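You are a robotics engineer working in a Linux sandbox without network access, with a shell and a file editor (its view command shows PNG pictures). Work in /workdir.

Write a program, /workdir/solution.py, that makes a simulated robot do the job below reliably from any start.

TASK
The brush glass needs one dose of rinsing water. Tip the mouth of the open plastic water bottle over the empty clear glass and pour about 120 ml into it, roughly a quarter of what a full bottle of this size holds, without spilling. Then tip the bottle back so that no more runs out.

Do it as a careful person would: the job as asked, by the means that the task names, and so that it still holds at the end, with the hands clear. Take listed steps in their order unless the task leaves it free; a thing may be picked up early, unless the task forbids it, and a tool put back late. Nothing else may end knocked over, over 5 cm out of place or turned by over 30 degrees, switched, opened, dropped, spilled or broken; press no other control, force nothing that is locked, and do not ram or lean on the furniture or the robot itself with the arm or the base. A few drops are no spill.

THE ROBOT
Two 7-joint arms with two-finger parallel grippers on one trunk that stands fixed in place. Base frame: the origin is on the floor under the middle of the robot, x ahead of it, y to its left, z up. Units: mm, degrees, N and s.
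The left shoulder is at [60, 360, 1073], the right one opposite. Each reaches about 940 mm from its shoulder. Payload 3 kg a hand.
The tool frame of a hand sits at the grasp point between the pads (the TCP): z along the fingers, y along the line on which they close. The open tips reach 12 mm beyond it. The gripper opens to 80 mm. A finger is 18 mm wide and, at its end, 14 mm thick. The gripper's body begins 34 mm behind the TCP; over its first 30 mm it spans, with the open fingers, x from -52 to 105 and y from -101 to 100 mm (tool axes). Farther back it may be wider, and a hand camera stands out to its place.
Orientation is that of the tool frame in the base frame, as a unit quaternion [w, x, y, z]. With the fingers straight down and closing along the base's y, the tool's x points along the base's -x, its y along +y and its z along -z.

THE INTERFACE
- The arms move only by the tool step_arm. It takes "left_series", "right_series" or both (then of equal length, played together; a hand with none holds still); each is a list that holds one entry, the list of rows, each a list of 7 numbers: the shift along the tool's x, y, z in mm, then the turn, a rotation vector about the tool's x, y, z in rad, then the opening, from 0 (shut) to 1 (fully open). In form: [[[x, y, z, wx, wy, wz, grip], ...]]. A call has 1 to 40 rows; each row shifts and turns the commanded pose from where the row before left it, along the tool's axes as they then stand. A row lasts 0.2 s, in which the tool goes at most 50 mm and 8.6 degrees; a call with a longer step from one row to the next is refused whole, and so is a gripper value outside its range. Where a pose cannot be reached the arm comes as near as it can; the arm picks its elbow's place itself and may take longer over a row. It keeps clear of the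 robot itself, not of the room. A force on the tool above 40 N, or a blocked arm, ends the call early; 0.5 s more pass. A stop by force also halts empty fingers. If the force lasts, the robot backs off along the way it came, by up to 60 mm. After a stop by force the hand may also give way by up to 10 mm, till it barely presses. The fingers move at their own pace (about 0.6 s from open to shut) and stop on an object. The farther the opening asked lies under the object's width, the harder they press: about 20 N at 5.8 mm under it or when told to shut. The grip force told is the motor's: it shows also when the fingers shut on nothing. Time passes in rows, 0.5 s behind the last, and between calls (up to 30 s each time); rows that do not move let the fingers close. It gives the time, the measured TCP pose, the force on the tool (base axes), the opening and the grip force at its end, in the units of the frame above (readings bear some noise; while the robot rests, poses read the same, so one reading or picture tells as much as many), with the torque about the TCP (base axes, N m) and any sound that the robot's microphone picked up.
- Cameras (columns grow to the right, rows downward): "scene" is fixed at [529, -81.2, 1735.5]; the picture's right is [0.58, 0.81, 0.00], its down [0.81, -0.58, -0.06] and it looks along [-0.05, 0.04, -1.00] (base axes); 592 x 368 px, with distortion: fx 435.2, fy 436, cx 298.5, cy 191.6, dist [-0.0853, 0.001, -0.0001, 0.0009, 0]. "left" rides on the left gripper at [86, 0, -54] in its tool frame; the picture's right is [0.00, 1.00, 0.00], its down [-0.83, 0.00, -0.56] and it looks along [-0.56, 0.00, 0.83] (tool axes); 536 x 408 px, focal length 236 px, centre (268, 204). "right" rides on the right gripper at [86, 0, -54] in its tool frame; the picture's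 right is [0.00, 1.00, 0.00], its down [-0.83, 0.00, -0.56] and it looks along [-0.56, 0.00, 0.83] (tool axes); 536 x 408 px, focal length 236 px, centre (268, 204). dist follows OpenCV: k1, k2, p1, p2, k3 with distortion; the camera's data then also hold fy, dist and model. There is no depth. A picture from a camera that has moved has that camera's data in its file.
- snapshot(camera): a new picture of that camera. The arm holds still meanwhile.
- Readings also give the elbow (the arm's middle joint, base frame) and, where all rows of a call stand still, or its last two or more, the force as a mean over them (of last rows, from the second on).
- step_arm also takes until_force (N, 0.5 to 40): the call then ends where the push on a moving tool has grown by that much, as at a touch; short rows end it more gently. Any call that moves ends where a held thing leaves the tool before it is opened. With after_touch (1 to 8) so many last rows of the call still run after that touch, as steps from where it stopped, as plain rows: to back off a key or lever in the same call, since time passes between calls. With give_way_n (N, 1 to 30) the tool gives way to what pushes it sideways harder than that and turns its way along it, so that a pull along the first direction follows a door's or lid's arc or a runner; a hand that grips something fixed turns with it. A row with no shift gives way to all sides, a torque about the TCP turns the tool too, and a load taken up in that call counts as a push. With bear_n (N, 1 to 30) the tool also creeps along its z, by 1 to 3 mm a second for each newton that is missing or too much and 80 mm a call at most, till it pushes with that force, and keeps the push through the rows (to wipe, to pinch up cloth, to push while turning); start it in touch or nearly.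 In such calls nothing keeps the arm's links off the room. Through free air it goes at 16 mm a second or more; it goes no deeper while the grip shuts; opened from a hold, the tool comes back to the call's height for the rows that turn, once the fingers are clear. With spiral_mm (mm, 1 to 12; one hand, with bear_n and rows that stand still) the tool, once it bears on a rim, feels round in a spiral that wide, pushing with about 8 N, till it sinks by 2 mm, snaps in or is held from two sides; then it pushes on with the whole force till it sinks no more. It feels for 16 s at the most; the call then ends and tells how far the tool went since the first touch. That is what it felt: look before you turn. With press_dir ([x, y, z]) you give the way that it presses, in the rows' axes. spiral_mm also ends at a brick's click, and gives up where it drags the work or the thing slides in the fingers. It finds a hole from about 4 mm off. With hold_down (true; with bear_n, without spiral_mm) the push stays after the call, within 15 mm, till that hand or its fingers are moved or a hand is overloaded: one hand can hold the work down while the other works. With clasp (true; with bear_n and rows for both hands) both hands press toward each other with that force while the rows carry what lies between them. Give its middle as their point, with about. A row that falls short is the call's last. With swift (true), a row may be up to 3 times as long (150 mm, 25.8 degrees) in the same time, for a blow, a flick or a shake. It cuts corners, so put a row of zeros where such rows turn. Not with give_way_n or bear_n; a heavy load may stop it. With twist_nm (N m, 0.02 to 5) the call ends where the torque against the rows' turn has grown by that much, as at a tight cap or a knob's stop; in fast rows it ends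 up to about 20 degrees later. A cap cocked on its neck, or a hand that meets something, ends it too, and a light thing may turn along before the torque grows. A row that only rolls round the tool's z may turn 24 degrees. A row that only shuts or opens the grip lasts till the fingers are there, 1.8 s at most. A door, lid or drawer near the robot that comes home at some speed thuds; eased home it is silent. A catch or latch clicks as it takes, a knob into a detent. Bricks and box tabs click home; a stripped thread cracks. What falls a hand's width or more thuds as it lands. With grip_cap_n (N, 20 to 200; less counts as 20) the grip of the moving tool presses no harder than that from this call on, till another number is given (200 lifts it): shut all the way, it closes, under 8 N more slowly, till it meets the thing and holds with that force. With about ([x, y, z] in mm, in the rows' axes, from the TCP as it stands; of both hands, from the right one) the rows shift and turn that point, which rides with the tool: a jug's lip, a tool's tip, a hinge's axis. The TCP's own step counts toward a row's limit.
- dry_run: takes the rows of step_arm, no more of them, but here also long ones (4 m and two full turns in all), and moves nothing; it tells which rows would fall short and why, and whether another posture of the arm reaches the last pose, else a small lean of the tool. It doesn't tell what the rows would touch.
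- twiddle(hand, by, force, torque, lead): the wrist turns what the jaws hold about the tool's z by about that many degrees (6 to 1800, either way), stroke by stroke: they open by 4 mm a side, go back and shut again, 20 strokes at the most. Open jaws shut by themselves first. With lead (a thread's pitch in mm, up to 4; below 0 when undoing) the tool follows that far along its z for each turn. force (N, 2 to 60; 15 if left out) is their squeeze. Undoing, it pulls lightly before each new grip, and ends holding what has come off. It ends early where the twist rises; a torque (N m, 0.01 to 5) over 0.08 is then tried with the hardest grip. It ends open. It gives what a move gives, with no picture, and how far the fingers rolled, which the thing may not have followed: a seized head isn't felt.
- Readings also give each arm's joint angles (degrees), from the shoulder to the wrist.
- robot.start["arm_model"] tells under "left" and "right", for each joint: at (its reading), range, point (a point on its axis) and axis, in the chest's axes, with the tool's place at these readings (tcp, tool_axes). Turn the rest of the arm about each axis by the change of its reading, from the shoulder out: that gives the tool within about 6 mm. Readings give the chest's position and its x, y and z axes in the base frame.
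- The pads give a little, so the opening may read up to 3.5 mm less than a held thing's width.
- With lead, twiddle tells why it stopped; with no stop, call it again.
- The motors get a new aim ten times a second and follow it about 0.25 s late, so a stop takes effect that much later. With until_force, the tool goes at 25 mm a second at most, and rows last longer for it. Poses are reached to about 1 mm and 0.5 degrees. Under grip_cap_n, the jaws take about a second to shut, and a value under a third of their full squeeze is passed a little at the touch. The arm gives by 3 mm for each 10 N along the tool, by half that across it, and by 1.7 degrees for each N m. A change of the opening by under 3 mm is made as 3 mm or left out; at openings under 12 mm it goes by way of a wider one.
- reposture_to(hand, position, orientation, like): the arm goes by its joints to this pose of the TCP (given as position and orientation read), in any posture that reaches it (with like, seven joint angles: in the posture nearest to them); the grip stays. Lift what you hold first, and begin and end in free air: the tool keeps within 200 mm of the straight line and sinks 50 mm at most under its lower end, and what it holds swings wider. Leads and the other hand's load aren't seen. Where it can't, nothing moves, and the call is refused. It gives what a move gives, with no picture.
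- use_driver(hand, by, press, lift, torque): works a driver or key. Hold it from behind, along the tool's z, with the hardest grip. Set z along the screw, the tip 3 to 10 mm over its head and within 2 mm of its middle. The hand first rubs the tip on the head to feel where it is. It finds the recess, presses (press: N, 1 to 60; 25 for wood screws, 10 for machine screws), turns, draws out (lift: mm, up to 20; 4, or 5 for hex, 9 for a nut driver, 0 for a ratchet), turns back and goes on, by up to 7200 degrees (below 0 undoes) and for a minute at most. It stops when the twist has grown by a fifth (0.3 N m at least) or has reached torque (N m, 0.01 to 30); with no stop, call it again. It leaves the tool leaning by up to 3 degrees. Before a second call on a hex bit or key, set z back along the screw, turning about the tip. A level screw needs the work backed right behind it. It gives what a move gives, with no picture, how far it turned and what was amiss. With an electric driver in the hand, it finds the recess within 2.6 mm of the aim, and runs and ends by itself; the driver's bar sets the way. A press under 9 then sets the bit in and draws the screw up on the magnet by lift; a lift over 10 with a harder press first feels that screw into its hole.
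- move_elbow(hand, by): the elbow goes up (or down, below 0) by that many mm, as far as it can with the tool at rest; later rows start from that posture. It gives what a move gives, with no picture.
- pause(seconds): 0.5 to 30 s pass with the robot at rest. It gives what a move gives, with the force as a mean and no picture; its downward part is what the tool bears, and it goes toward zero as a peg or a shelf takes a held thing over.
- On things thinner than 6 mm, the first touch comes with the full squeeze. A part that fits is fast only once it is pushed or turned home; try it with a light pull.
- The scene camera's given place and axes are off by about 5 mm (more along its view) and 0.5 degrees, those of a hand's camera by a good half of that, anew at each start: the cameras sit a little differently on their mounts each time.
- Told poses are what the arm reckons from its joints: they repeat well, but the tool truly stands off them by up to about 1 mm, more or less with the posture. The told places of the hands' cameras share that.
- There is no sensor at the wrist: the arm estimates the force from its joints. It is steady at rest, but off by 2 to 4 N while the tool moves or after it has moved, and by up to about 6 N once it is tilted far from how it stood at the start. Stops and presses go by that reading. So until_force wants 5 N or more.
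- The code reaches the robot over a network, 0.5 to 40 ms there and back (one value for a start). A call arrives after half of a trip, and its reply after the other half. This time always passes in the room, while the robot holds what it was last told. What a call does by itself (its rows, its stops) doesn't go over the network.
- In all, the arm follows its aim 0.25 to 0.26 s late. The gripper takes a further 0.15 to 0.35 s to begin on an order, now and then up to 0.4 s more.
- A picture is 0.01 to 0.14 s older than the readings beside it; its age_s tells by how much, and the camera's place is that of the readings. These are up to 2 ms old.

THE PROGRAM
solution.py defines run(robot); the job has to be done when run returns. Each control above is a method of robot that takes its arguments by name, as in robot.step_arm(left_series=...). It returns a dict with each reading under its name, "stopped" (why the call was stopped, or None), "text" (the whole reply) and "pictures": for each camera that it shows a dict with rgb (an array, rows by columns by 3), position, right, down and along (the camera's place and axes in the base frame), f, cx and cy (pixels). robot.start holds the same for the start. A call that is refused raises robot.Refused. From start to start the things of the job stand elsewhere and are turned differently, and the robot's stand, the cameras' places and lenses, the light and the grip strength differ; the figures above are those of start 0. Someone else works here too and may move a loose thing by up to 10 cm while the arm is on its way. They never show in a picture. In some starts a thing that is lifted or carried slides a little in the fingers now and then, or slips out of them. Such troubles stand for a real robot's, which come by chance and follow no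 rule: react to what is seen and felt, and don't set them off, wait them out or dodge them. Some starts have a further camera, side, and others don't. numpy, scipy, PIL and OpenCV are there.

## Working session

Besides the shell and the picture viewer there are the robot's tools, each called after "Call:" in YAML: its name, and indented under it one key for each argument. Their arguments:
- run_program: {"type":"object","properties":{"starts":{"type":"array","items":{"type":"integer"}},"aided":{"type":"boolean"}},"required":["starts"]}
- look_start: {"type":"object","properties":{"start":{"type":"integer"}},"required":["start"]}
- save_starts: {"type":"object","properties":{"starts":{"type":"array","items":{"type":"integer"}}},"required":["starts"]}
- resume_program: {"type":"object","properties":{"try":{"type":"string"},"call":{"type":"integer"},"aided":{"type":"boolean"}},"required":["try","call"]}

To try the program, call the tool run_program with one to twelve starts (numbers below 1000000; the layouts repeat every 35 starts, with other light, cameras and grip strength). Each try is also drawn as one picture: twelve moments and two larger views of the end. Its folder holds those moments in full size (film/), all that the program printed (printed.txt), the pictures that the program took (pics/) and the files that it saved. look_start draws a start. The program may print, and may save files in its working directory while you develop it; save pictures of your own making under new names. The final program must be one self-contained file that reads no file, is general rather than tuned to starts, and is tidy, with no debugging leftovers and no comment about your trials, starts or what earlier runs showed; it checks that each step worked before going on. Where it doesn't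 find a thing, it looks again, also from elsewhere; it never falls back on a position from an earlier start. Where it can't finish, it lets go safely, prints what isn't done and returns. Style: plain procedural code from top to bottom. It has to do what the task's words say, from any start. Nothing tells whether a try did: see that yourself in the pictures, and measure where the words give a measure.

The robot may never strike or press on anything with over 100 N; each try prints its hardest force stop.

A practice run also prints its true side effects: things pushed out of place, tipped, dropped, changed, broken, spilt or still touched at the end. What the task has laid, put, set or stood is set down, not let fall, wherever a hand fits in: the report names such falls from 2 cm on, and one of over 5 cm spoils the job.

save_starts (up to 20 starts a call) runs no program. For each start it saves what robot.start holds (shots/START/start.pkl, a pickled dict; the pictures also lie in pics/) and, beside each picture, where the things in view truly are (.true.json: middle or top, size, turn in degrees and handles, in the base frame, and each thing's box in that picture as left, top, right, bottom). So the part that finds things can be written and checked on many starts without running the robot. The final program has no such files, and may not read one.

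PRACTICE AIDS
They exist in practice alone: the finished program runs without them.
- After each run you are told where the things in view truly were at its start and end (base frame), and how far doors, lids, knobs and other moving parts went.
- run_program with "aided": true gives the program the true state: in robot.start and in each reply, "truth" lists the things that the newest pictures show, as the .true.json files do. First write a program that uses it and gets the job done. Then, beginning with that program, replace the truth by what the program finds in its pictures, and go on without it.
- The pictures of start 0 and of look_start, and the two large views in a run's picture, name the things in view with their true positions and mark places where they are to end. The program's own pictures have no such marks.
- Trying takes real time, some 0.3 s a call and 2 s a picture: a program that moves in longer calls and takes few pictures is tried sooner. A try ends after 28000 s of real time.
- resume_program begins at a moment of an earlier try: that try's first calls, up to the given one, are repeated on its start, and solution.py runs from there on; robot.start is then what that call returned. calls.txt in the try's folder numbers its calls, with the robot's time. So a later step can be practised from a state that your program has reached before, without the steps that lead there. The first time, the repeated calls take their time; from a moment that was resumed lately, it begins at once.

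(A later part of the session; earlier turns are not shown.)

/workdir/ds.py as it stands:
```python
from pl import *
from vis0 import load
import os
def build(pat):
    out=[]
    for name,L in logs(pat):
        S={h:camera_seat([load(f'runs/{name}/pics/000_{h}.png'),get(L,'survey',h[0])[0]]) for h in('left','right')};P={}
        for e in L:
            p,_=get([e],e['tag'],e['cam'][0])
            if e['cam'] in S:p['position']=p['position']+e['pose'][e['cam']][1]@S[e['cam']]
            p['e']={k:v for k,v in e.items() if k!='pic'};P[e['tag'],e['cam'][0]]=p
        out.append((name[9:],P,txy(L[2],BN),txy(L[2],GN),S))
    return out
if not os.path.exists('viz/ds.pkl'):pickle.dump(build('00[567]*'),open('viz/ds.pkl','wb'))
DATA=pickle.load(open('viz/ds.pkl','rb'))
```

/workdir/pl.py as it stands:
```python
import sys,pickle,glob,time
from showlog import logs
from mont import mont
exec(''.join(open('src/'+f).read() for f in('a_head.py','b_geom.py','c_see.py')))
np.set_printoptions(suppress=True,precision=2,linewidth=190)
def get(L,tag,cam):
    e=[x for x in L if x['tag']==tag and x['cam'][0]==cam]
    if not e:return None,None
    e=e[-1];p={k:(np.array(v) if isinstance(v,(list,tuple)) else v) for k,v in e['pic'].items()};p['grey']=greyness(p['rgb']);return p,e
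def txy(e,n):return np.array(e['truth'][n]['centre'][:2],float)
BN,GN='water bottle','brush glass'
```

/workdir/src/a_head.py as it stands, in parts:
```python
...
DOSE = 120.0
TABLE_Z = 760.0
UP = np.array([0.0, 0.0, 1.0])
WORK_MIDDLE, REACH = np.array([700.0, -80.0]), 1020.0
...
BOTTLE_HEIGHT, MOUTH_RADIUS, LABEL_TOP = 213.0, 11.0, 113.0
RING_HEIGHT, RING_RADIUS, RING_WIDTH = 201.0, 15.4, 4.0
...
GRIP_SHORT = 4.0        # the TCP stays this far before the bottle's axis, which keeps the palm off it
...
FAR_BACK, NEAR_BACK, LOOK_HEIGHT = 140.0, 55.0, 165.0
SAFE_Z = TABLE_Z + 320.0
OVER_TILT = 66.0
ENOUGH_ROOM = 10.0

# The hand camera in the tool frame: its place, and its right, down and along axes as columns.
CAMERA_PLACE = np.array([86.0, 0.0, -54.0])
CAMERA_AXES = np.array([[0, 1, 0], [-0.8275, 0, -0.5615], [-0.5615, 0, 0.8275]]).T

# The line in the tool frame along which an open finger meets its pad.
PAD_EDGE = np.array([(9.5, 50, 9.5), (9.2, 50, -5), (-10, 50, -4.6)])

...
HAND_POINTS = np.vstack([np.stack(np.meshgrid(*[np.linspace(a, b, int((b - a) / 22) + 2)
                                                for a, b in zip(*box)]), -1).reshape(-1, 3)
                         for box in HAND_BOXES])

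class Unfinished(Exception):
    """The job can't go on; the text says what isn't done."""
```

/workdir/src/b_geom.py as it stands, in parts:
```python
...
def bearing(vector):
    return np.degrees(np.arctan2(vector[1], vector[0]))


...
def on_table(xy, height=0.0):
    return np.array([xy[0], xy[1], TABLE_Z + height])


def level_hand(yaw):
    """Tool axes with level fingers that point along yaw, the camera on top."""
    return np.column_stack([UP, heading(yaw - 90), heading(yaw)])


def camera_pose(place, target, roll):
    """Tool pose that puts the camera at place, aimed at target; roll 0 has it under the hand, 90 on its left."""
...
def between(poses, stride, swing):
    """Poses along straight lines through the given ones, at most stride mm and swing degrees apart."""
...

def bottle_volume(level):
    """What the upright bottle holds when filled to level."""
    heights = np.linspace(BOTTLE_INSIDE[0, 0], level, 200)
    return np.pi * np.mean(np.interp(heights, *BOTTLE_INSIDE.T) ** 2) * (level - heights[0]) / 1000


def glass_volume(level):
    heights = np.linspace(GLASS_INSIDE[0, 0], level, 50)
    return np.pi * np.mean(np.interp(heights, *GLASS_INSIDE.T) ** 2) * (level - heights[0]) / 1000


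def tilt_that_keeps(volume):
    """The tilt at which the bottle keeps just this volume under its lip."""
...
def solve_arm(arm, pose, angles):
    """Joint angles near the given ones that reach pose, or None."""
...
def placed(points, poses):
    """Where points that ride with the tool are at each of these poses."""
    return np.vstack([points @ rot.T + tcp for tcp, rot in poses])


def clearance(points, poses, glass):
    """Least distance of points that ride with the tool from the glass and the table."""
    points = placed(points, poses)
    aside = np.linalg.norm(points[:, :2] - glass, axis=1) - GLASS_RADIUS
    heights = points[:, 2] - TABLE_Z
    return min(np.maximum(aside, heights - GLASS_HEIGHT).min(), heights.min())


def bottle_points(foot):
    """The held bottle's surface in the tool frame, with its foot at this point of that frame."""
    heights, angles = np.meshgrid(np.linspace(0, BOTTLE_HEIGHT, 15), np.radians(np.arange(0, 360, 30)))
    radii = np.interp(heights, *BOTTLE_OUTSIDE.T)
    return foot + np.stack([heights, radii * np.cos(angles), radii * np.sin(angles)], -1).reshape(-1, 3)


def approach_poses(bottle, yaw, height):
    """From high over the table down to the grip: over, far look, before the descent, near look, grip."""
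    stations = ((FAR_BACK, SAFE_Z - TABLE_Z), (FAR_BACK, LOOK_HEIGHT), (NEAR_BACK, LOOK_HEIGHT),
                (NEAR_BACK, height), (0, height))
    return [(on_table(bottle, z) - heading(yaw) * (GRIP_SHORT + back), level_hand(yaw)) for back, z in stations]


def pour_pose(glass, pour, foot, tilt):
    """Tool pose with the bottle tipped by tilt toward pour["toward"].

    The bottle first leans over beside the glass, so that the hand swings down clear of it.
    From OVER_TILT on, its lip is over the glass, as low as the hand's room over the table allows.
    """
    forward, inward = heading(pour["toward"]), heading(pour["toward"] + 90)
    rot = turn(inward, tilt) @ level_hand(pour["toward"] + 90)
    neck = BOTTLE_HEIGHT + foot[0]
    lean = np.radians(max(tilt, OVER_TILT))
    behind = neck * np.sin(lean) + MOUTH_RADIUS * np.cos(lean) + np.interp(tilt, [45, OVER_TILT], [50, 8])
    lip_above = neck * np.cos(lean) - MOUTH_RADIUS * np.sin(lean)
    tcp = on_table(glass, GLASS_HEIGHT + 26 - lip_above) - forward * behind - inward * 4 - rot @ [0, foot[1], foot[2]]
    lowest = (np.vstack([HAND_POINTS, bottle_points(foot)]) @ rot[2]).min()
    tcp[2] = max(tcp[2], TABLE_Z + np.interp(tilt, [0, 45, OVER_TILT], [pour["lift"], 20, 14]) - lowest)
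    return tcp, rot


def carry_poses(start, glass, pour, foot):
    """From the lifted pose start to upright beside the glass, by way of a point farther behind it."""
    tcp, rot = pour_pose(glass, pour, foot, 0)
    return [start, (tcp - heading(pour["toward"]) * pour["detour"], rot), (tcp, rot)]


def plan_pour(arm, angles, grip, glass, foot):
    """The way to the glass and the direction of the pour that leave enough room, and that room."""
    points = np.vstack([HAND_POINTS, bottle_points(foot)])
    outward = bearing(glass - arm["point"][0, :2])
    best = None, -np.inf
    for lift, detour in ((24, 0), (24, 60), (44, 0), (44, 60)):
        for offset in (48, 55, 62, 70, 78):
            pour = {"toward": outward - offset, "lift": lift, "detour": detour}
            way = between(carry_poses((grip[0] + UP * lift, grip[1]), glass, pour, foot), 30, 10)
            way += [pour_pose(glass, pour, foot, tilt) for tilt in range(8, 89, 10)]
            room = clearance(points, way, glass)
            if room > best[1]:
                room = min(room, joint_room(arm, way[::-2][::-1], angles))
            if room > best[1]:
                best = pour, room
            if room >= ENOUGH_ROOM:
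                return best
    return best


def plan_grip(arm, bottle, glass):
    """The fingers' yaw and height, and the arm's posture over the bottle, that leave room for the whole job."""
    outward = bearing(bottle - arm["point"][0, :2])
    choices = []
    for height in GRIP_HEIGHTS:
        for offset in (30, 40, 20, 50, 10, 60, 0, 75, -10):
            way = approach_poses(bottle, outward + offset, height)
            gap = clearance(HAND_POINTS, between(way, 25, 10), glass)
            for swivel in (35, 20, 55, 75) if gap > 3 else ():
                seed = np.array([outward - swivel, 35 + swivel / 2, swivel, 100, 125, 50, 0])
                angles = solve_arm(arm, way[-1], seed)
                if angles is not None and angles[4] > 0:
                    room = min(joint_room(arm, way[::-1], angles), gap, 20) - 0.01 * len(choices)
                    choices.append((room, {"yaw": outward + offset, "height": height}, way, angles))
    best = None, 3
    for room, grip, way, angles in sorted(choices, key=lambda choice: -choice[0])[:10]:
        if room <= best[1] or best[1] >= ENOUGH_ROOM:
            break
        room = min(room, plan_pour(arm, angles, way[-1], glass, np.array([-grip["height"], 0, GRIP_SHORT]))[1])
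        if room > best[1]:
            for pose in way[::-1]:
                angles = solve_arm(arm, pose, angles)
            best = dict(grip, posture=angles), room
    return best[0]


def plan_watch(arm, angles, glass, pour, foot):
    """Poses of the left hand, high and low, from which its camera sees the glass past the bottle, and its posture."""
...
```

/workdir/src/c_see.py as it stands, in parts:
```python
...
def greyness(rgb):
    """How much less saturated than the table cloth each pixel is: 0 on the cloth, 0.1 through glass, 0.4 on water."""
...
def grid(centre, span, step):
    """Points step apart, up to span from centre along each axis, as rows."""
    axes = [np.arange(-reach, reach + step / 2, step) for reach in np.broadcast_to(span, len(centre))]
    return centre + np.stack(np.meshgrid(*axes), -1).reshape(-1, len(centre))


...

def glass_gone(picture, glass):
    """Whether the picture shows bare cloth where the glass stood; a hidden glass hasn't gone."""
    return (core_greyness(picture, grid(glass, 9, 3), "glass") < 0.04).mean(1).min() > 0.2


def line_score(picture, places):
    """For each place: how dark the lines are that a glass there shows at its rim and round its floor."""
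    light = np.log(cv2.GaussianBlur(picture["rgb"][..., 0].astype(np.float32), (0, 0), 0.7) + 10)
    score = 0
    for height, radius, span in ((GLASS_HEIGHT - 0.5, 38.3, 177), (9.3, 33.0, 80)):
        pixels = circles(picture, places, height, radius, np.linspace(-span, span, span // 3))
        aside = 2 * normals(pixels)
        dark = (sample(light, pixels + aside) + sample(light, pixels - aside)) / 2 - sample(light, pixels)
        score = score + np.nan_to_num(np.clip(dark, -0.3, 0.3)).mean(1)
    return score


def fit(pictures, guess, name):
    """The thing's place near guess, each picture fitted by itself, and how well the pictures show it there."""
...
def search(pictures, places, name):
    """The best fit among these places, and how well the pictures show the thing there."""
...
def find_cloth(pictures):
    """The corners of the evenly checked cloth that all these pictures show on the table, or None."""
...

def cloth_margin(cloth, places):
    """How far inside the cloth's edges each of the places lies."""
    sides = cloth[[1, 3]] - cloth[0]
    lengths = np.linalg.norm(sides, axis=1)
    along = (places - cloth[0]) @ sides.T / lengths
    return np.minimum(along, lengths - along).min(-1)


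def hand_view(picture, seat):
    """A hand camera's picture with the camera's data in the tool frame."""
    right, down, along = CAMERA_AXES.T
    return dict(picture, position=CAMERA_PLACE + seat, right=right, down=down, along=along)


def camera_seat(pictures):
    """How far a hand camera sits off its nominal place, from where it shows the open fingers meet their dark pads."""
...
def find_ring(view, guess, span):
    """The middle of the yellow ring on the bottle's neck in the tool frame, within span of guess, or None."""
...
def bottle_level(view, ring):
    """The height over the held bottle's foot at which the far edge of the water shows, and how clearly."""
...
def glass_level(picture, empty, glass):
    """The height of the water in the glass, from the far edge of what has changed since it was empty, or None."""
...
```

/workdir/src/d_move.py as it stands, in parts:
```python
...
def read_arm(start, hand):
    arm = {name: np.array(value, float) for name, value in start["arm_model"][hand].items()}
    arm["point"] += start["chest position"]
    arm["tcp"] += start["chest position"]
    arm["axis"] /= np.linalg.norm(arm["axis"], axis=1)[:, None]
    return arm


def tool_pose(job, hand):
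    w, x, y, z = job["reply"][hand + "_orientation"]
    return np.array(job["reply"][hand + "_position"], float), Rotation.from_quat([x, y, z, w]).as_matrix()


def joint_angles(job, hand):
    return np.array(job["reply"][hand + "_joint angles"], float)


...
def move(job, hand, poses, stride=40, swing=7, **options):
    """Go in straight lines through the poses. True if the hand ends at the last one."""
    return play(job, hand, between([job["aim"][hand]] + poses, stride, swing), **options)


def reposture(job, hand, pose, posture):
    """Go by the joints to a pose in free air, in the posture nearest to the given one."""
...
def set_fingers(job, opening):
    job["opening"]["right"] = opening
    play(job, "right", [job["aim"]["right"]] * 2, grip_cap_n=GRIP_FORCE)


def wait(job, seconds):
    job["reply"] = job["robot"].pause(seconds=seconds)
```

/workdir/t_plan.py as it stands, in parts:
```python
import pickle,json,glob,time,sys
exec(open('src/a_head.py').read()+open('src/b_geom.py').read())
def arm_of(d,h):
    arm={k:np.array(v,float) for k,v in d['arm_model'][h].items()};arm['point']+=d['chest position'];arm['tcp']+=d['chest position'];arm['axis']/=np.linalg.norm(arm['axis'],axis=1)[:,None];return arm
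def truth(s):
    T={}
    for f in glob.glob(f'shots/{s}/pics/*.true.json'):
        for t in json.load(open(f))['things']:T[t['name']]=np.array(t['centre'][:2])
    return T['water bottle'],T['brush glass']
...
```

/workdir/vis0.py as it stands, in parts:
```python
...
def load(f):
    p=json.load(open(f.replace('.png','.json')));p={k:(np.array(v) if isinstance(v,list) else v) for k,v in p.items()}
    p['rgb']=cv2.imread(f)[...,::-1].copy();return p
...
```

```bash
cd /workdir && cat > t_gone3.py <<'E'
from ds import *
KK=([('survey','s'),('over','r'),('park','l')],[('survey','s'),('far','r'),('park','l')],[('t81 a','l')],[('t83 c','l')],[('back66','l')],[('over','r')],[('far','r')],[('after far','r')])
for name,P,B,G,S in DATA:
    s=name.ljust(7)
    for i,K in enumerate(KK):
        if any(k not in P for k in K):s+=' '*14;continue
        n,T=('glass',G) if i<5 else('bottle',B)
        p=[P[k] for k in K];g,sc=search(p,grid(T+[3,-4],120,6),n)
        Q=grid(T,120,6);Q=Q[np.linalg.norm(Q-T,axis=1)>45];f,sf=search(p,Q,n)
        s+=' |%3.0f %.2f/%.2f'%(np.linalg.norm(g-T),sc,sf)
    print(s)
E
python3 t_gone3.py
cat > t_edge.py <<'E'
from t_plan import *
for s in range(35):
    d=pickle.load(open(f'shots/{s}/start.pkl','rb'));a=arm_of(d,'right');B,G=truth(s)
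    P=plan_grip(a,B,G);way=approach_poses(B,P['yaw'],P['height']);q=P['posture']
    for p in way:q=solve_arm(a,p,q)
    foot=np.array([-P['height'],0,4.]);pour,r2=plan_pour(a,q,way[-1],G,foot)
    c=carry_poses(way[-1],G,pour,foot);n=np.array([.7071,.7071])
    print(s,'B %.0f G %.0f'%(B@n,G@n),'carry',[round(p[0][:2]@n) for p in c[1:]],'len %.0f'%sum(np.linalg.norm(x[0]-y[0]) for x,y in zip(c,c[1:])),[round(x) for x in pour.values()],round(r2),'low clear %.0f'%clearance(np.vstack([HAND_POINTS,bottle_points(foot)+[20,0,0]]),[(np.r_[p[:2],TABLE_Z+P['height']],r) for p,r in between(c,20,10)],G))
E
python3 t_edge.py
```

```text
0                     |  1 2.13/0.54 |  4 0.51/0.28 |  7 0.59/0.29 |  7 0.54/0.17               |  5 0.63/0.36 |  5 0.62/0.31
15                    |  9 0.86/0.52 | 12 0.21/0.11 |  3 0.28/0.17 |  2 0.26/0.14               |  3 0.63/0.40 |  5 0.72/0.33
2                     |  3 0.90/0.34 |  4 0.56/0.24 |  6 0.49/0.28 |  5 0.48/0.27               |  4 0.55/0.21 |  5 0.54/0.19
4                     |  3 0.67/0.51 |  2 0.50/0.21 |  2 0.45/0.27 |  2 0.46/0.22               |  4 0.61/0.38 |  4 0.65/0.34
11      |  0 2.11/0.63 |  2 2.48/0.42 |  3 0.47/0.30 |  5 0.41/0.31 |  5 0.52/0.35 |  4 0.69/0.23 |  5 0.63/0.27 |  5 0.60/0.27
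13      | 21 1.06/0.54 | 21 1.04/0.54 |  2 0.46/0.19 |  2 0.41/0.20 |  2 0.53/0.21 |  2 0.68/0.25 |  2 0.55/0.32 |  2 0.55/0.24
17      |  1 1.99/0.75 |  2 2.17/0.76 |  0 0.52/0.36 |  2 0.46/0.25 |  2 0.50/0.29 |  2 0.86/0.18 |  3 0.72/0.23 |  4 0.69/0.15
22      |  3 1.11/0.41 |  3 1.11/0.41 |  8 0.41/0.24 |  1 0.36/0.25 |  1 0.48/0.29 |  2 0.68/0.34 |  3 0.54/0.31 |  4 0.68/0.28
26      |  1 1.41/0.33 |  1 1.41/0.37 |  2 0.47/0.26 |  2 0.43/0.29 |  2 0.54/0.24 |  5 0.64/0.25 |  7 0.55/0.36 |  5 0.57/0.35
29      |  3 1.31/0.54 |  3 1.31/0.54 |  1 0.50/0.25 |  2 0.37/0.24 |  1 0.34/0.29 |  1 0.72/0.24 |  3 0.61/0.25 |  4 0.60/0.22
3       |  7 0.68/0.34 |  1 0.81/0.35 |  3 0.42/0.20 |  4 0.43/0.21 |  4 0.43/0.21 |  3 0.71/0.34 |  3 0.61/0.48 |  4 0.63/0.44
32      |  1 1.89/1.45 |  2 1.56/1.42 |  1 0.56/0.25 |  3 0.50/0.33 |  3 0.54/0.32 |  2 0.61/0.23 |  6 0.62/0.21 |  4 0.61/0.23
6       |  6 1.10/0.56 |  6 1.10/0.56 |  2 0.52/0.32 |  3 0.43/0.31 |  2 0.49/0.31 |  3 0.58/0.22 |  4 0.48/0.29 |  3 0.47/0.27
7       |  1 2.28/0.63 |  1 2.64/0.63 |  6 0.55/0.30 |  6 0.45/0.33 |  6 0.54/0.34 |  1 0.90/0.41 |  3 0.73/0.21 |  3 0.72/0.30
8       |  2 1.39/0.67 |  2 1.39/0.67 |  4 0.54/0.23 |  2 0.45/0.24 |  2 0.55/0.28 |  3 0.67/0.27 |  2 0.54/0.18 |  3 0.50/0.19
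9       |  2 0.74/0.27 |  2 0.77/0.27 |  6 0.47/0.27 |  7 0.49/0.27 |  6 0.56/0.18 |  3 0.56/0.20 |  5 0.53/0.37 |  5 0.56/0.34
1031    | 13 0.99/0.54 | 16 1.02/0.57 |  1 0.60/0.21 |  1 0.52/0.22 |  1 0.55/0.21 |  2 0.75/0.26 |  5 0.69/0.40 |  5 0.69/0.34
115     |  1 1.49/1.35 |  1 1.40/1.27 |  6 0.52/0.29 |  8 0.51/0.28 |  7 0.54/0.24 |  0 0.69/0.22 |  4 0.60/0.26 |  4 0.62/0.18
123456  |  3 1.94/0.69 |  3 2.10/0.54 |  4 0.51/0.34 |  1 0.41/0.31 |  0 0.42/0.34 |  3 0.61/0.31 |  4 0.60/0.29 |  4 0.58/0.29
20021   |  4 1.14/0.70 |  3 1.34/0.60 |  6 0.48/0.21 |  6 0.47/0.21 |  6 0.52/0.23 |  5 0.65/0.23 |  2 0.53/0.43 |  2 0.55/0.39
257     |  4 1.09/0.89 |  4 1.00/0.91                                           |  2 0.93/0.34 |  4 0.52/0.21              
300018  |  2 0.66/0.19 |  2 0.66/0.19 |  2 0.46/0.23 |  1 0.42/0.23 |  2 0.49/0.32 |  3 0.66/0.26 |  3 0.58/0.22 |  4 0.65/0.25
40      |  5 1.32/0.55 |  0 1.65/0.61 |  2 0.54/0.21 |  1 0.41/0.26 |  0 0.48/0.23 |  1 0.74/0.34 |  3 0.52/0.47 |  2 0.52/0.42
5004    |  3 1.07/0.51 |  3 1.07/0.51 |  2 0.57/0.22 | 18 0.35/0.19 |  4 0.40/0.29 |  4 0.66/0.25 |  6 0.53/0.24 |  5 0.52/0.30
654321  |  5 1.14/0.59 |  5 1.14/0.59 |  1 0.34/0.23 |  2 0.37/0.24 |  0 0.35/0.26 |  6 0.60/0.31 |  7 0.61/0.33 |  6 0.63/0.30
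77777   |  1 2.34/0.96 |  2 2.46/0.83 |  6 0.52/0.34 |  8 0.46/0.33 |  8 0.47/0.33 |  1 0.88/0.36 |  3 0.77/0.21 |  4 0.73/0.21
0 B 334 G 412 carry [357, 357] len 49 [-25, 24, 0] 14 low clear 17
1 B 523 G 496 carry [453, 453] len 97 [-31, 24, 0] 14 low clear 15
2 B 627 G 542 carry [486, 486] len 141 [-24, 24, 0] 14 low clear 9
3 B 562 G 429 carry [401, 401] len 159 [-37, 24, 0] 14 low clear 9
4 B 631 G 524 carry [512, 512] len 135 [-44, 24, 0] 14 low clear 13
5 B 580 G 592 carry [555, 555] len 105 [-33, 24, 0] 14 low clear 17
6 B 595 G 477 carry [447, 447] len 395 [-36, 24, 0] 14 low clear 17
7 B 422 G 503 carry [433, 433] len 28 [-19, 24, 0] 14 low clear 17
8 B 632 G 619 carry [572, 572] len 175 [-29, 24, 0] 14 low clear 17
9 B 557 G 449 carry [385, 385] len 187 [-21, 24, 0] 14 low clear 5
10 B 527 G 512 carry [460, 460] len 83 [-27, 24, 0] 14 low clear 11
11 B 519 G 632 carry [595, 595] len 83 [-33, 24, 0] 11 low clear 17
12 B 563 G 559 carry [485, 485] len 112 [-17, 24, 0] 14 low clear 11
13 B 532 G 490 carry [485, 485] len 215 [-46, 24, 0] 14 low clear 17
14 B 379 G 513 carry [478, 478] len 186 [-34, 24, 0] 14 low clear 17
15 B 413 G 332 carry [342, 342] len 405 [-52, 24, 0] 14 low clear 17
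16 B 555 G 449 carry [399, 399] len 164 [-28, 24, 0] 14 low clear 5
17 B 409 G 526 carry [516, 516] len 161 [-44, 24, 0] 14 low clear 17
18 B 531 G 433 carry [407, 407] len 123 [-37, 24, 0] 14 low clear 5
19 B 391 G 516 carry [482, 482] len 105 [-34, 24, 0] 13 low clear 17
20 B 465 G 585 carry [524, 524] len 157 [-22, 24, 0] 14 low clear 17
21 B 400 G 477 carry [451, 451] len 141 [-38, 24, 0] 14 low clear 17
22 B 434 G 410 carry [386, 386] len 449 [-38, 24, 0] 14 low clear 17
23 B 500 G 460 carry [405, 405] len 94 [-25, 24, 0] 14 low clear 9
24 B 482 G 491 carry [460, 460] len 54 [-36, 24, 0] 14 low clear 17
25 B 395 G 405 carry [367, 367] len 35 [-33, 24, 0] 14 low clear 16
26 B 333 G 345 carry [281, 281] len 163 [-21, 24, 0] 14 low clear 15
27 B 587 G 537 carry [474, 474] len 172 [-22, 24, 0] 14 low clear 13
28 B 533 G 443 carry [413, 413] len 341 [-36, 24, 0] 14 low clear 17
29 B 353 G 422 carry [412, 412] len 358 [-44, 24, 0] 13 low clear 17
30 B 558 G 445 carry [383, 383] len 181 [-21, 24, 0] 14 low clear 9
31 B 519 G 415 carry [400, 400] len 219 [-42, 24, 0] 14 low clear 17
32 B 500 G 607 carry [566, 566] len 140 [-31, 24, 0] 14 low clear 15
33 B 371 G 403 carry [384, 384] len 326 [-41, 24, 0] 14 low clear 17
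34 B 520 G 529 carry [523, 523] len 351 [-46, 24, 0] 11 low clear 17
```

```bash
cd /workdir && python3 - <<'E'
import re
s=open('src/c_see.py').read()
a=s.index('def glass_gone(');b=s.index('def line_score(')
s=s[:a]+s[b:]
a=s.index('def cloth_margin(');b=s.index('def hand_view(')
cm=s[a:b];s=s[:a]+s[b:]
open('src/c_see.py','w').write(s)

g=open('src/b_geom.py').read()
g=g.replace('def bottle_volume(',cm+'def bottle_volume(')
g=g.replace('''    From OVER_TILT on, its lip''','''    From the tilt pour["over"] on, its lip''')
g=g.replace('''    neck = BOTTLE_HEIGHT + foot[0]
    lean = np.radians(max(tilt, OVER_TILT))
    behind = neck * np.sin(lean) + MOUTH_RADIUS * np.cos(lean) + np.interp(tilt, [45, OVER_TILT], [50, 8])
''','''    neck = BOTTLE_HEIGHT + foot[0]
    lean, stages = np.radians(max(tilt, pour["over"])), np.array([0, 0.68, 1]) * pour["over"]
    behind = neck * np.sin(lean) + MOUTH_RADIUS * np.cos(lean) + np.interp(tilt, stages, [50, 50, 8])
''').replace('np.interp(tilt, [0, 45, OVER_TILT], [pour["lift"], 20, 14])','np.interp(tilt, stages, [pour["lift"], 20, 14])')
g=g.replace('def plan_pour(arm, angles, grip, glass, foot):','def plan_pour(arm, angles, grip, glass, foot, cloth):')
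g=g.replace('''    """The way to the glass and the direction of the pour that leave enough room, and that room."""''','''    """The way to the glass and the direction of the pour that leave enough room, at best over the cloth, and that room."""''')
g=g.replace('''"lift": lift, "detour": detour}
            way = between(carry_poses((grip[0] + UP * lift, grip[1]), glass, pour, foot), 30, 10)
            way += [pour_pose(glass, pour, foot, tilt) for tilt in range(8, 89, 10)]
            room = clearance(points, way, glass)
''','''"lift": lift, "detour": detour, "over": OVER_TILT}
            way = between(carry_poses((grip[0] + UP * lift, grip[1]), glass, pour, foot), 30, 10)
            on_cloth = cloth_margin(cloth, placed(foot, way)[:, :2]).min() > 0
            way += [pour_pose(glass, pour, foot, tilt) for tilt in range(8, 89, 10)]
            room = min(clearance(points, way, glass), np.inf if on_cloth else 0.7 * ENOUGH_ROOM)
''')
g=g.replace('def plan_grip(arm, bottle, glass):','def plan_grip(arm, bottle, glass, cloth):')
g=g.replace('''        room = min(room, plan_pour(arm, angles, way[-1], glass, np.array([-grip["height"], 0, GRIP_SHORT]))[1])
''','''        foot = np.array([-grip["height"], 0, GRIP_SHORT])
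        room = min(room, plan_pour(arm, angles, way[-1], glass, foot, cloth)[1])
''')
open('src/b_geom.py','w').write(g)

h=open('src/a_head.py').read()
h=h.replace('''class Unfinished(Exception):
    """The job can't go on; the text says what isn't done."""
''','''class Trouble(Exception):
    """A step didn't work; the text says which."""


def require(fact, otherwise):
    if not fact:
        raise Trouble(otherwise)
''')
h=h.replace('''OVER_TILT = 66.0
ENOUGH_ROOM = 10.0
''','''OVER_TILT = 66.0
ENOUGH_ROOM = 10.0
HELD_BACK = 17.0        # what stays in the tipped bottle beyond what lies under its lip

# Where the left and the right camera look at the table from, one pair for each attempt, and what they aim at.
SURVEY_PLACES = np.array([[(450, 360, 1270), (500, -260, 1230)], [(540, 250, 1240), (420, -340, 1260)],
                          [(400, 220, 1270), (580, -380, 1230)]], float)
SURVEY_TARGETS = np.array([(720, 20, TABLE_Z), (720, -20, TABLE_Z)])
''')
open('src/a_head.py','w').write(h)
E
cat > src/e_run.py <<'E'


def look(job, camera):
    """A new picture with its greyness; a hand camera's place allows for how it sits on its mount."""
    picture = job["robot"].snapshot(camera=camera)["pictures"][camera]
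    picture = {key: np.array(value) if isinstance(value, (list, tuple)) else value for key, value in picture.items()}
    picture["grey"] = greyness(picture["rgb"])
    if camera != "scene":
        if camera not in job["seat"]:
            job["seat"][camera] = camera_seat([job["robot"].start["pictures"][camera], picture])
        picture["position"] = picture["position"] + tool_pose(job, camera)[1] @ job["seat"][camera]
    return picture


# ---------------------------------------------------------------- checking

def beside_bottle(job, places):
    return places[np.linalg.norm(places - job["bottle"], axis=1) > 70]


def see_again(job, name, pictures):
    """The thing's place in these pictures, or None if they don't show it. Raises Trouble if it has been moved."""
    places = grid(job[name], 120, 6)
    place, score = search(pictures, beside_bottle(job, places) if name == "glass" else places, name)
    if np.linalg.norm(place - job[name]) < 25:
        return place if score > 0.35 else None
    if score > 0.45 + 0.15 * len(pictures):
        job[name] = place
        raise Trouble("the %s has been moved" % name)
    return None


def locate(job, name, picture):
    """Take the thing's place from a picture that has to show it."""
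    place = see_again(job, name, [picture])
    require(place is not None, "the %s isn't seen where it stood" % name)
    job[name] = place


def ring_before_hand(job, span):
    """Take the standing bottle's place from its neck ring, which has to show within span of where it's expected."""
    tcp, rot = tool_pose(job, "right")
    view = hand_view(look(job, "right"), job["seat"]["right"])
    ring = find_ring(view, rot.T @ (on_table(job["bottle"], RING_HEIGHT) - tcp), (4, span, span))
    require(ring is not None, "the bottle's neck isn't seen before the hand")
    job["bottle"] = (tcp + rot @ ring)[:2]


def tilt_now(job):
    return np.degrees(np.arccos(np.clip(job["aim"]["right"][1][2, 0], -1, 1)))


def gauge(job):
    """See how far down the bottle sits in the fingers, and how full it is. False if its neck isn't seen there."""
    view = hand_view(look(job, "right"), job["seat"]["right"])
    ring = find_ring(view, job["foot"] + [RING_HEIGHT - 12, 0, 0], (18, 3, 3))
    if ring is None:
        return False
    job["foot"][0] = ring[0] - RING_HEIGHT
    if tilt_now(job) < 2 and not job["poured"]:
        job["levels"].append(bottle_level(view, ring))
    return True


def check_hold(job, allowed):
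    """Raises Trouble unless the bottle is in the fingers and has slid down by no more than allowed."""
    require(gauge(job), "the bottle has slipped")
    require(-job["foot"][0] - job["height"] < allowed, "the bottle has slid in the fingers")


# ---------------------------------------------------------------- the steps

def survey(job, camera_places):
    """Find the cloth, the bottle and the glass with both hands' cameras and the scene camera."""
    for hand, place, target in zip(("left", "right"), camera_places, SURVEY_TARGETS):
        require(reposture(job, hand, camera_pose(place, target, 0), job["arm"][hand]["at"]),
                "the %s hand can't get to its view of the table" % hand)
    pictures = [look(job, camera) for camera in ("left", "right", "scene")]
    job["cloth"] = find_cloth(pictures[:2])
    require(job["cloth"] is not None, "the table cloth isn't found")
    places = grid(WORK_MIDDLE, 600, 6)
    in_reach = np.linalg.norm(places - job["arm"]["right"]["point"][0, :2], axis=1) < REACH
    places = places[in_reach & (cloth_margin(job["cloth"], places) > 0)]
    job["bottle"], score = search(pictures, places, "bottle")
    require(score > 0.9, "the bottle isn't found")
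    job["glass"], score = search(pictures, beside_bottle(job, places), "glass")
    require(score > 1.0, "the glass isn't found")


def take_bottle(job):
    """Come at the bottle from the side, looking at it and at the glass on the way, and grip it."""
    for _ in range(2):
        grip = plan_grip(job["arm"]["right"], job["bottle"], job["glass"], job["cloth"])
        require(grip, "there is no room to take the bottle")
        way = approach_poses(job["bottle"], grip["yaw"], grip["height"])
        require(reposture(job, "right", way[0], grip["posture"]), "the hand can't get over the bottle")
        picture = look(job, "right")
        locate(job, "bottle", picture)
    see_again(job, "glass", [picture, look(job, "left"), look(job, "scene")])

    require(move(job, "right", way[1:2]), "the way down to the bottle is blocked")
    picture = look(job, "right")
    locate(job, "bottle", picture)
    see_again(job, "glass", [picture, look(job, "left"), look(job, "scene")])

    for stations, stride, span in ((slice(2, 4), 30, 14), (slice(4, 5), 15, 8)):
        way = approach_poses(job["bottle"], grip["yaw"], grip["height"])
        require(move(job, "right", way[stations], stride), "the way to the bottle is blocked")
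        ring_before_hand(job, span)

    set_fingers(job, 0.0)
    job.update(holding=True, trail=[way[-1]], height=grip["height"], foot=np.array([-grip["height"], 0, GRIP_SHORT]))
    require(50 < job["reply"]["right_finger_gap"] < 68, "the fingers haven't closed on the bottle")
    check_hold(job, 6)


def carry_to(job, pose):
    """Take the upright bottle to pose, with its foot as high over the table as planned however it sits in the fingers."""
    tcp = on_table(pose[0], job["pour"]["lift"] - job["foot"][0])
    require(move(job, "right", [(tcp, pose[1])], 15, 5), "the bottle's way is blocked")
    job["bottle"] = (tcp + pose[1] @ job["foot"])[:2]


def bring_to_glass(job):
    """Carry the bottle low over the table, leg by leg, to beside the glass, and bring the left camera to watch."""
    home = job["trail"][0]
    job["pour"], room = plan_pour(job["arm"]["right"], joint_angles(job, "right"), home, job["glass"], job["foot"],
                                  job["cloth"])
    require(room > 0, "there is no room to pour")
    watch = plan_watch(job["arm"]["left"], joint_angles(job, "left"), job["glass"], job["pour"], job["foot"])
    require(watch and reposture(job, "left", watch["high"], watch["posture"]), "the left hand can't watch the glass")

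    carry_to(job, home)
    check_hold(job, 8)
    for pose in between(carry_poses(job["aim"]["right"], job["glass"], job["pour"], job["foot"]), 40, 15):
        see_again(job, "glass", [look(job, "left")])
        carry_to(job, pose)
        job["trail"].append(pose)
        check_hold(job, 20)

    job["left_up"] = watch["high"]
    require(move(job, "left", [watch["low"]]), "the left hand's way is blocked")
    locate(job, "glass", look(job, "left"))


def tip(job, tilt, pace):
    """Tip the bottle to this tilt, by pace degrees a row."""
    tilts = np.linspace(tilt_now(job), tilt, int(abs(tilt - tilt_now(job)) / pace) + 2)[1:]
    poses = [pour_pose(job["glass"], job["pour"], job["foot"], angle) for angle in tilts]
    require(move(job, "right", poses, 15), "the bottle can't be tipped")


def measure(job, empty, expected, sure):
    """What is in the glass: as seen, within the bounds that the bottle's tilt sets."""
    picture = look(job, "left")
    see_again(job, "glass", [picture])
    level = glass_level(picture, empty, job["glass"])
    seen = glass_volume(level) if level else expected if sure else 0
    job["poured"] = max(np.clip(seen, expected - 35 if sure else -np.inf, expected + 35), 1)
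    return job["poured"]


def pour_dose(job):
    """Tip the bottle over the glass in ever smaller portions till the glass holds the dose."""
    level, clarity = max(job["levels"], key=lambda reading: reading[1])
    sure = clarity > 0.1 and level > LABEL_TOP + 4
    fill = bottle_volume(max(level, LABEL_TOP + 4) if clarity > 0.1 else 175)
    job["pour"]["over"] = over = min(OVER_TILT, tilt_that_keeps(fill + 25))
    for tilt in np.linspace(0, over, 4)[1:]:
        tip(job, tilt, 3)
        check_hold(job, 20)
    empty = look(job, "left")
    locate(job, "glass", empty)

    kept = fill + 20
    tip(job, tilt_that_keeps(kept), 1)
    while True:
        kept -= np.clip(0.8 * (DOSE - job["poured"]), 4, 35)
        require(kept > 0, "the bottle is empty")
        tip(job, tilt_that_keeps(kept), 0.3)
        wait(job, 2.5)
        if measure(job, empty, fill - kept - HELD_BACK, sure) > DOSE - 2:
            tip(job, over, 2)
            wait(job, 1.5)
            if measure(job, empty, fill - kept - HELD_BACK, sure) > DOSE - 15:
                return
            tip(job, tilt_that_keeps(kept + 20), 1)
        gauge(job)
        require(job["reply"]["right_finger_gap"] > 40, "the bottle has slipped")


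def carry_back(job):
    """Take the upright bottle back along the way it came, for as long as it hangs in the fingers and the way is free."""
    while job["trail"] and gauge(job) and job["aim"]["right"][0][2] + job["foot"][0] > TABLE_Z + 3:
        pose = job["trail"].pop()
        if clearance(np.vstack([HAND_POINTS, bottle_points(job["foot"]) + [20, 0, 0]]), [pose], job["glass"]) < 0:
            return
        carry_to(job, pose)


def set_down(job):
    """Lower the bottle till it bears on the table, and open the fingers."""
    for _ in range(3):
        tcp, rot = job["aim"]["right"]
        touched = not move(job, "right", [(on_table(tcp, job["height"] - 6), rot)], 4, until_force=5)
        if not touched or not gauge(job) or job["aim"]["right"][0][2] + job["foot"][0] < TABLE_Z + 4:
            break
    set_fingers(job, 1.0)
    job["holding"] = False


def withdraw(job):
    """Take the open right hand up and back, clear of the bottle."""
    tcp, rot = job["aim"]["right"]
    if tcp[2] < SAFE_Z - 20:
        back = np.clip(FAR_BACK - (job["bottle"] - tcp[:2]) @ rot[:2, 2], 0, FAR_BACK)
        height = max(LOOK_HEIGHT, tcp[2] - TABLE_Z)
        stations = (min(back, 10), height), (back, height), (back, SAFE_Z - TABLE_Z)
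        move(job, "right", [(on_table(tcp - rot[:, 2] * away, z), rot) for away, z in stations], 20)
    return job["aim"]["right"][0][2] > SAFE_Z - 40


def clear_away(job):
    """From wherever the job stands: tip the bottle back, put it down and take both hands up. True if they are clear."""
    try:
        if job["holding"] and tilt_now(job) > 2:
            tip(job, min(tilt_now(job), job["pour"]["over"]), 2)
            tip(job, 0, 4)
        if job["left_up"]:
            move(job, "left", [job["left_up"]])
            job["left_up"] = None
        if job["holding"]:
            carry_back(job)
    except (Trouble, job["robot"].Refused) as trouble:
        print("While putting the bottle back:", trouble)
    if job["holding"]:
        move(job, "right", [(job["aim"]["right"][0], level_hand(bearing(job["aim"]["right"][1][:, 2])))])
        set_down(job)
    return withdraw(job)


def run(robot):
    job = {"robot": robot, "reply": robot.start, "opening": {"left": 1.0, "right": 1.0}, "seat": {},
           "holding": False, "left_up": None, "levels": [], "poured": 0}
    job["arm"] = {hand: read_arm(robot.start, hand) for hand in ("left", "right")}
    job["aim"] = {hand: tool_pose(job, hand) for hand in ("left", "right")}

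    for camera_places in [*SURVEY_PLACES] * 2:
        done = False
        try:
            survey(job, camera_places)
            take_bottle(job)
            bring_to_glass(job)
            pour_dose(job)
            done = True
        except (Trouble, robot.Refused) as trouble:
            print("Stopped:", trouble)
        clear = clear_away(job)
        if job["poured"] or not clear:
            break

    if not done:
        print("Not done: the glass holds about %.0f of %.0f ml." % (job["poured"], DOSE))
    elif not clear:
        print("Not done: the dose is poured, but the right hand isn't clear of the bottle.")
    elif fit([look(job, "right")], job["bottle"], "bottle")[1] < 0.3:
        print("Not sure: the dose is poured, but the bottle isn't seen standing.")
    else:
        print("Poured about %.0f ml and put the bottle down." % job["poured"])
E
cat > src/z_dev.py <<'E'


# ---- development logging (not part of the final program)
import pickle as _pk, functools as _ft, traceback as _tb
np.set_printoptions(suppress=True, precision=1, linewidth=200)
_LOG, _OUT, _JOB = [], [], []
def _wrap(name):
    f = globals()[name]
    def g(*a, **k):
        job = a[0] if isinstance(a[0], dict) and 'robot' in a[0] else None
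        if job is not None and not _JOB: _JOB.append(job)
        try:
            r = f(*a, **k)
        except Exception as e:
            print('%6.1f' % _JOB[0]['reply']['clock'], name, 'RAISES', repr(e), file=_OUT[0], flush=True); raise
        j = _JOB[0]; t = '%6.1f' % j['reply']['clock']
        if name == 'look':
            _LOG.append(dict(tag=str(len(_LOG)) + ' ' + _tb.extract_stack()[-2].name, cam=a[1], pic={k: v for k, v in r.items() if k != 'grey'}, pose={h: tool_pose(j, h) for h in ('left', 'right')}, clock=j['reply']['clock'], seat=dict(j['seat']), glass=j.get('glass'), bottle=j.get('bottle')))
            return r
        extra = ''
        if name in ('move', 'reposture', 'set_fingers'):
            if r is not False and name != 'set_fingers': return r
            extra = '%s %s gap %s force %s at %s' % (a[1], j['reply']['stopped'], j['reply']['right_finger_gap'], j['reply']['right_grip_force'], j['reply']['right_position'])
        if name == 'gauge': extra = 'slide %.1f gap %s tilt %.1f' % (-j['foot'][0] - j['height'], j['reply']['right_finger_gap'], tilt_now(j))
        if name == 'measure': extra = 'expected %.0f tilt %.2f' % (a[2], tilt_now(j))
        if name == 'search': extra = a[2]
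        if name == 'plan_watch': r0, r = r, bool(r)
        print(t, '#%d' % (len(_LOG) - 1), name, r, extra, file=_OUT[0], flush=True)
        return r0 if name == 'plan_watch' else r
    globals()[name] = g
for _n in 'look move reposture set_fingers gauge measure search find_ring bottle_level glass_level plan_grip plan_watch survey take_bottle bring_to_glass pour_dose carry_back set_down withdraw'.split(): _wrap(_n)
_run = run
def run(robot):
    _OUT.append(open('log.txt', 'w'))
    try:
        _run(robot)
    finally:
        _pk.dump(_LOG, open('log.pkl', 'wb'))
E
cat > build.sh <<'E'
#!/bin/bash
cd /workdir; cat src/a_head.py src/b_geom.py src/c_see.py src/d_move.py src/e_run.py "$@" > solution.py && python3 -c "import ast;ast.parse(open('solution.py').read())"
E
chmod +x build.sh; ./build.sh src/z_dev.py; awk 'length>120{print FILENAME": "FNR": "length}' src/[a-e]_*.py; grep -n -B3 '^# -----' solution.py | head -50; python3 -c "
import pickle;d=pickle.load(open('shots/0/start.pkl','rb'));print(d['arm_model']['left']['at'],d['left_joint angles'],{k:type(v) for k,v in d['pictures']['left'].items()})"; df -h /workdir | tail -1
```

```text
src/b_geom.py: 169: 123
src/e_run.py: 118: 122
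src/e_run.py: 193: 121
64-        raise Trouble(otherwise)
65-
66-
67:# ---------------------------------------------------------------- geometry
--
142-    return float(np.interp(volume, kept[::-1], tilts[::-1]))
143-
144-
145:# ---------------------------------------------------------------- planning
--
299-    return None
300-
301-
302:# ---------------------------------------------------------------- seeing
--
505-    return levels[np.argmax(score), 0] if score.max() > 0.2 else None
506-
507-
508:# ---------------------------------------------------------------- moving
--
585-    return picture
586-
587-
588:# ---------------------------------------------------------------- checking
--
641-    require(-job["foot"][0] - job["height"] < allowed, "the bottle has slid in the fingers")
642-
643-
644:# ---------------------------------------------------------------- the steps
[14.67, 14.29, 6.67, 86.73, -1.66, 79.07, 21.48] [14.7, 14.3, 6.7, 86.7, -1.7, 79.1, 21.5] {'position': <class 'numpy.ndarray'>, 'right': <class 'numpy.ndarray'>, 'down': <class 'numpy.ndarray'>, 'along': <class 'numpy.ndarray'>, 'f': <class 'float'>, 'cx': <class 'float'>, 'cy': <class 'float'>, 'age_s': <class 'float'>, 'rgb': <class 'numpy.ndarray'>}
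/dev/vda        252G  4.2G   77G   6% /
```

Call:
run_program:
  starts: [1001,1006]

```text
start 1001: the program ran to its end; ended at 96 s after 96 calls; force stops 0; side effects: none; picture: runs/008_start1001/film.png
truly, at the start (base frame, mm): water bottle middle [642.0, -76.0, 866.0], turned 75.0 degrees; brush glass middle [885.0, -210.0, 806.0], turned -11.0 degrees; lid middle [523.0, 99.0, 766.0], turned -45.0 degrees; shavings tray middle [602.0, 388.0, 783.0], turned -45.0 degrees; sharpener crank middle [539.0, 451.0, 811.0], turned to 0.0 degrees (shut 0.0, open 360.0); sponge middle [749.0, 467.0, 776.0]
truly, at the end (base frame, mm): water bottle middle [643.0, -75.0, 866.0], turned 71.0 degrees; brush glass middle [885.0, -210.0, 806.0], turned -11.0 degrees; eraser case lid middle [1038.0, 91.0, 787.0], turned to -0.0 degrees (shut 0.0, open 120.0); lid middle [523.0, 99.0, 766.0], turned -45.0 degrees; eraser case middle [1039.0, 92.0, 773.0], turned -45.0 degrees
truly, parts that move: sharpener crank turns from 0 (shut) to 360 (open) degrees: 0 at the start, 0 to 0 on the way, 0 at the end; eraser case lid turns from 0 (shut) to 120 (open) degrees: -0 at the start, -0 to -0 on the way, -0 at the end; plain ear cup turns from 0 (shut) to 95 (open) degrees: 0 at the start, 0 to 0 on the way, 0 at the end; keyed ear cup turns from 0 (shut) to 95 (open) degrees: 0 at the start, 0 to 0 on the way, 0 at the end
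Poured about 121 ml and put the bottle down.

start 1006: the program ran to its end; ended at 100 s after 100 calls; force stops 0; side effects: none; picture: runs/008_start1006/film.png
truly, at the start (base frame, mm): water bottle middle [375.0, 96.0, 866.0], turned 56.0 degrees; brush glass middle [583.0, -95.0, 806.0], turned -102.0 degrees; lid middle [488.0, 135.0, 766.0], turned -45.0 degrees; shavings tray middle [566.0, 423.0, 783.0], turned -45.0 degrees; sharpener crank middle [504.0, 486.0, 811.0], turned to 0.0 degrees (shut 0.0, open 360.0)
truly, at the end (base frame, mm): water bottle middle [376.0, 95.0, 866.0], turned 56.0 degrees; brush glass middle [583.0, -95.0, 806.0], turned -102.0 degrees; lid middle [488.0, 135.0, 766.0], turned -45.0 degrees
truly, parts that move: sharpener crank turns from 0 (shut) to 360 (open) degrees: 0 at the start, 0 to 0 on the way, 0 at the end
Poured about 126 ml and put the bottle down.
```

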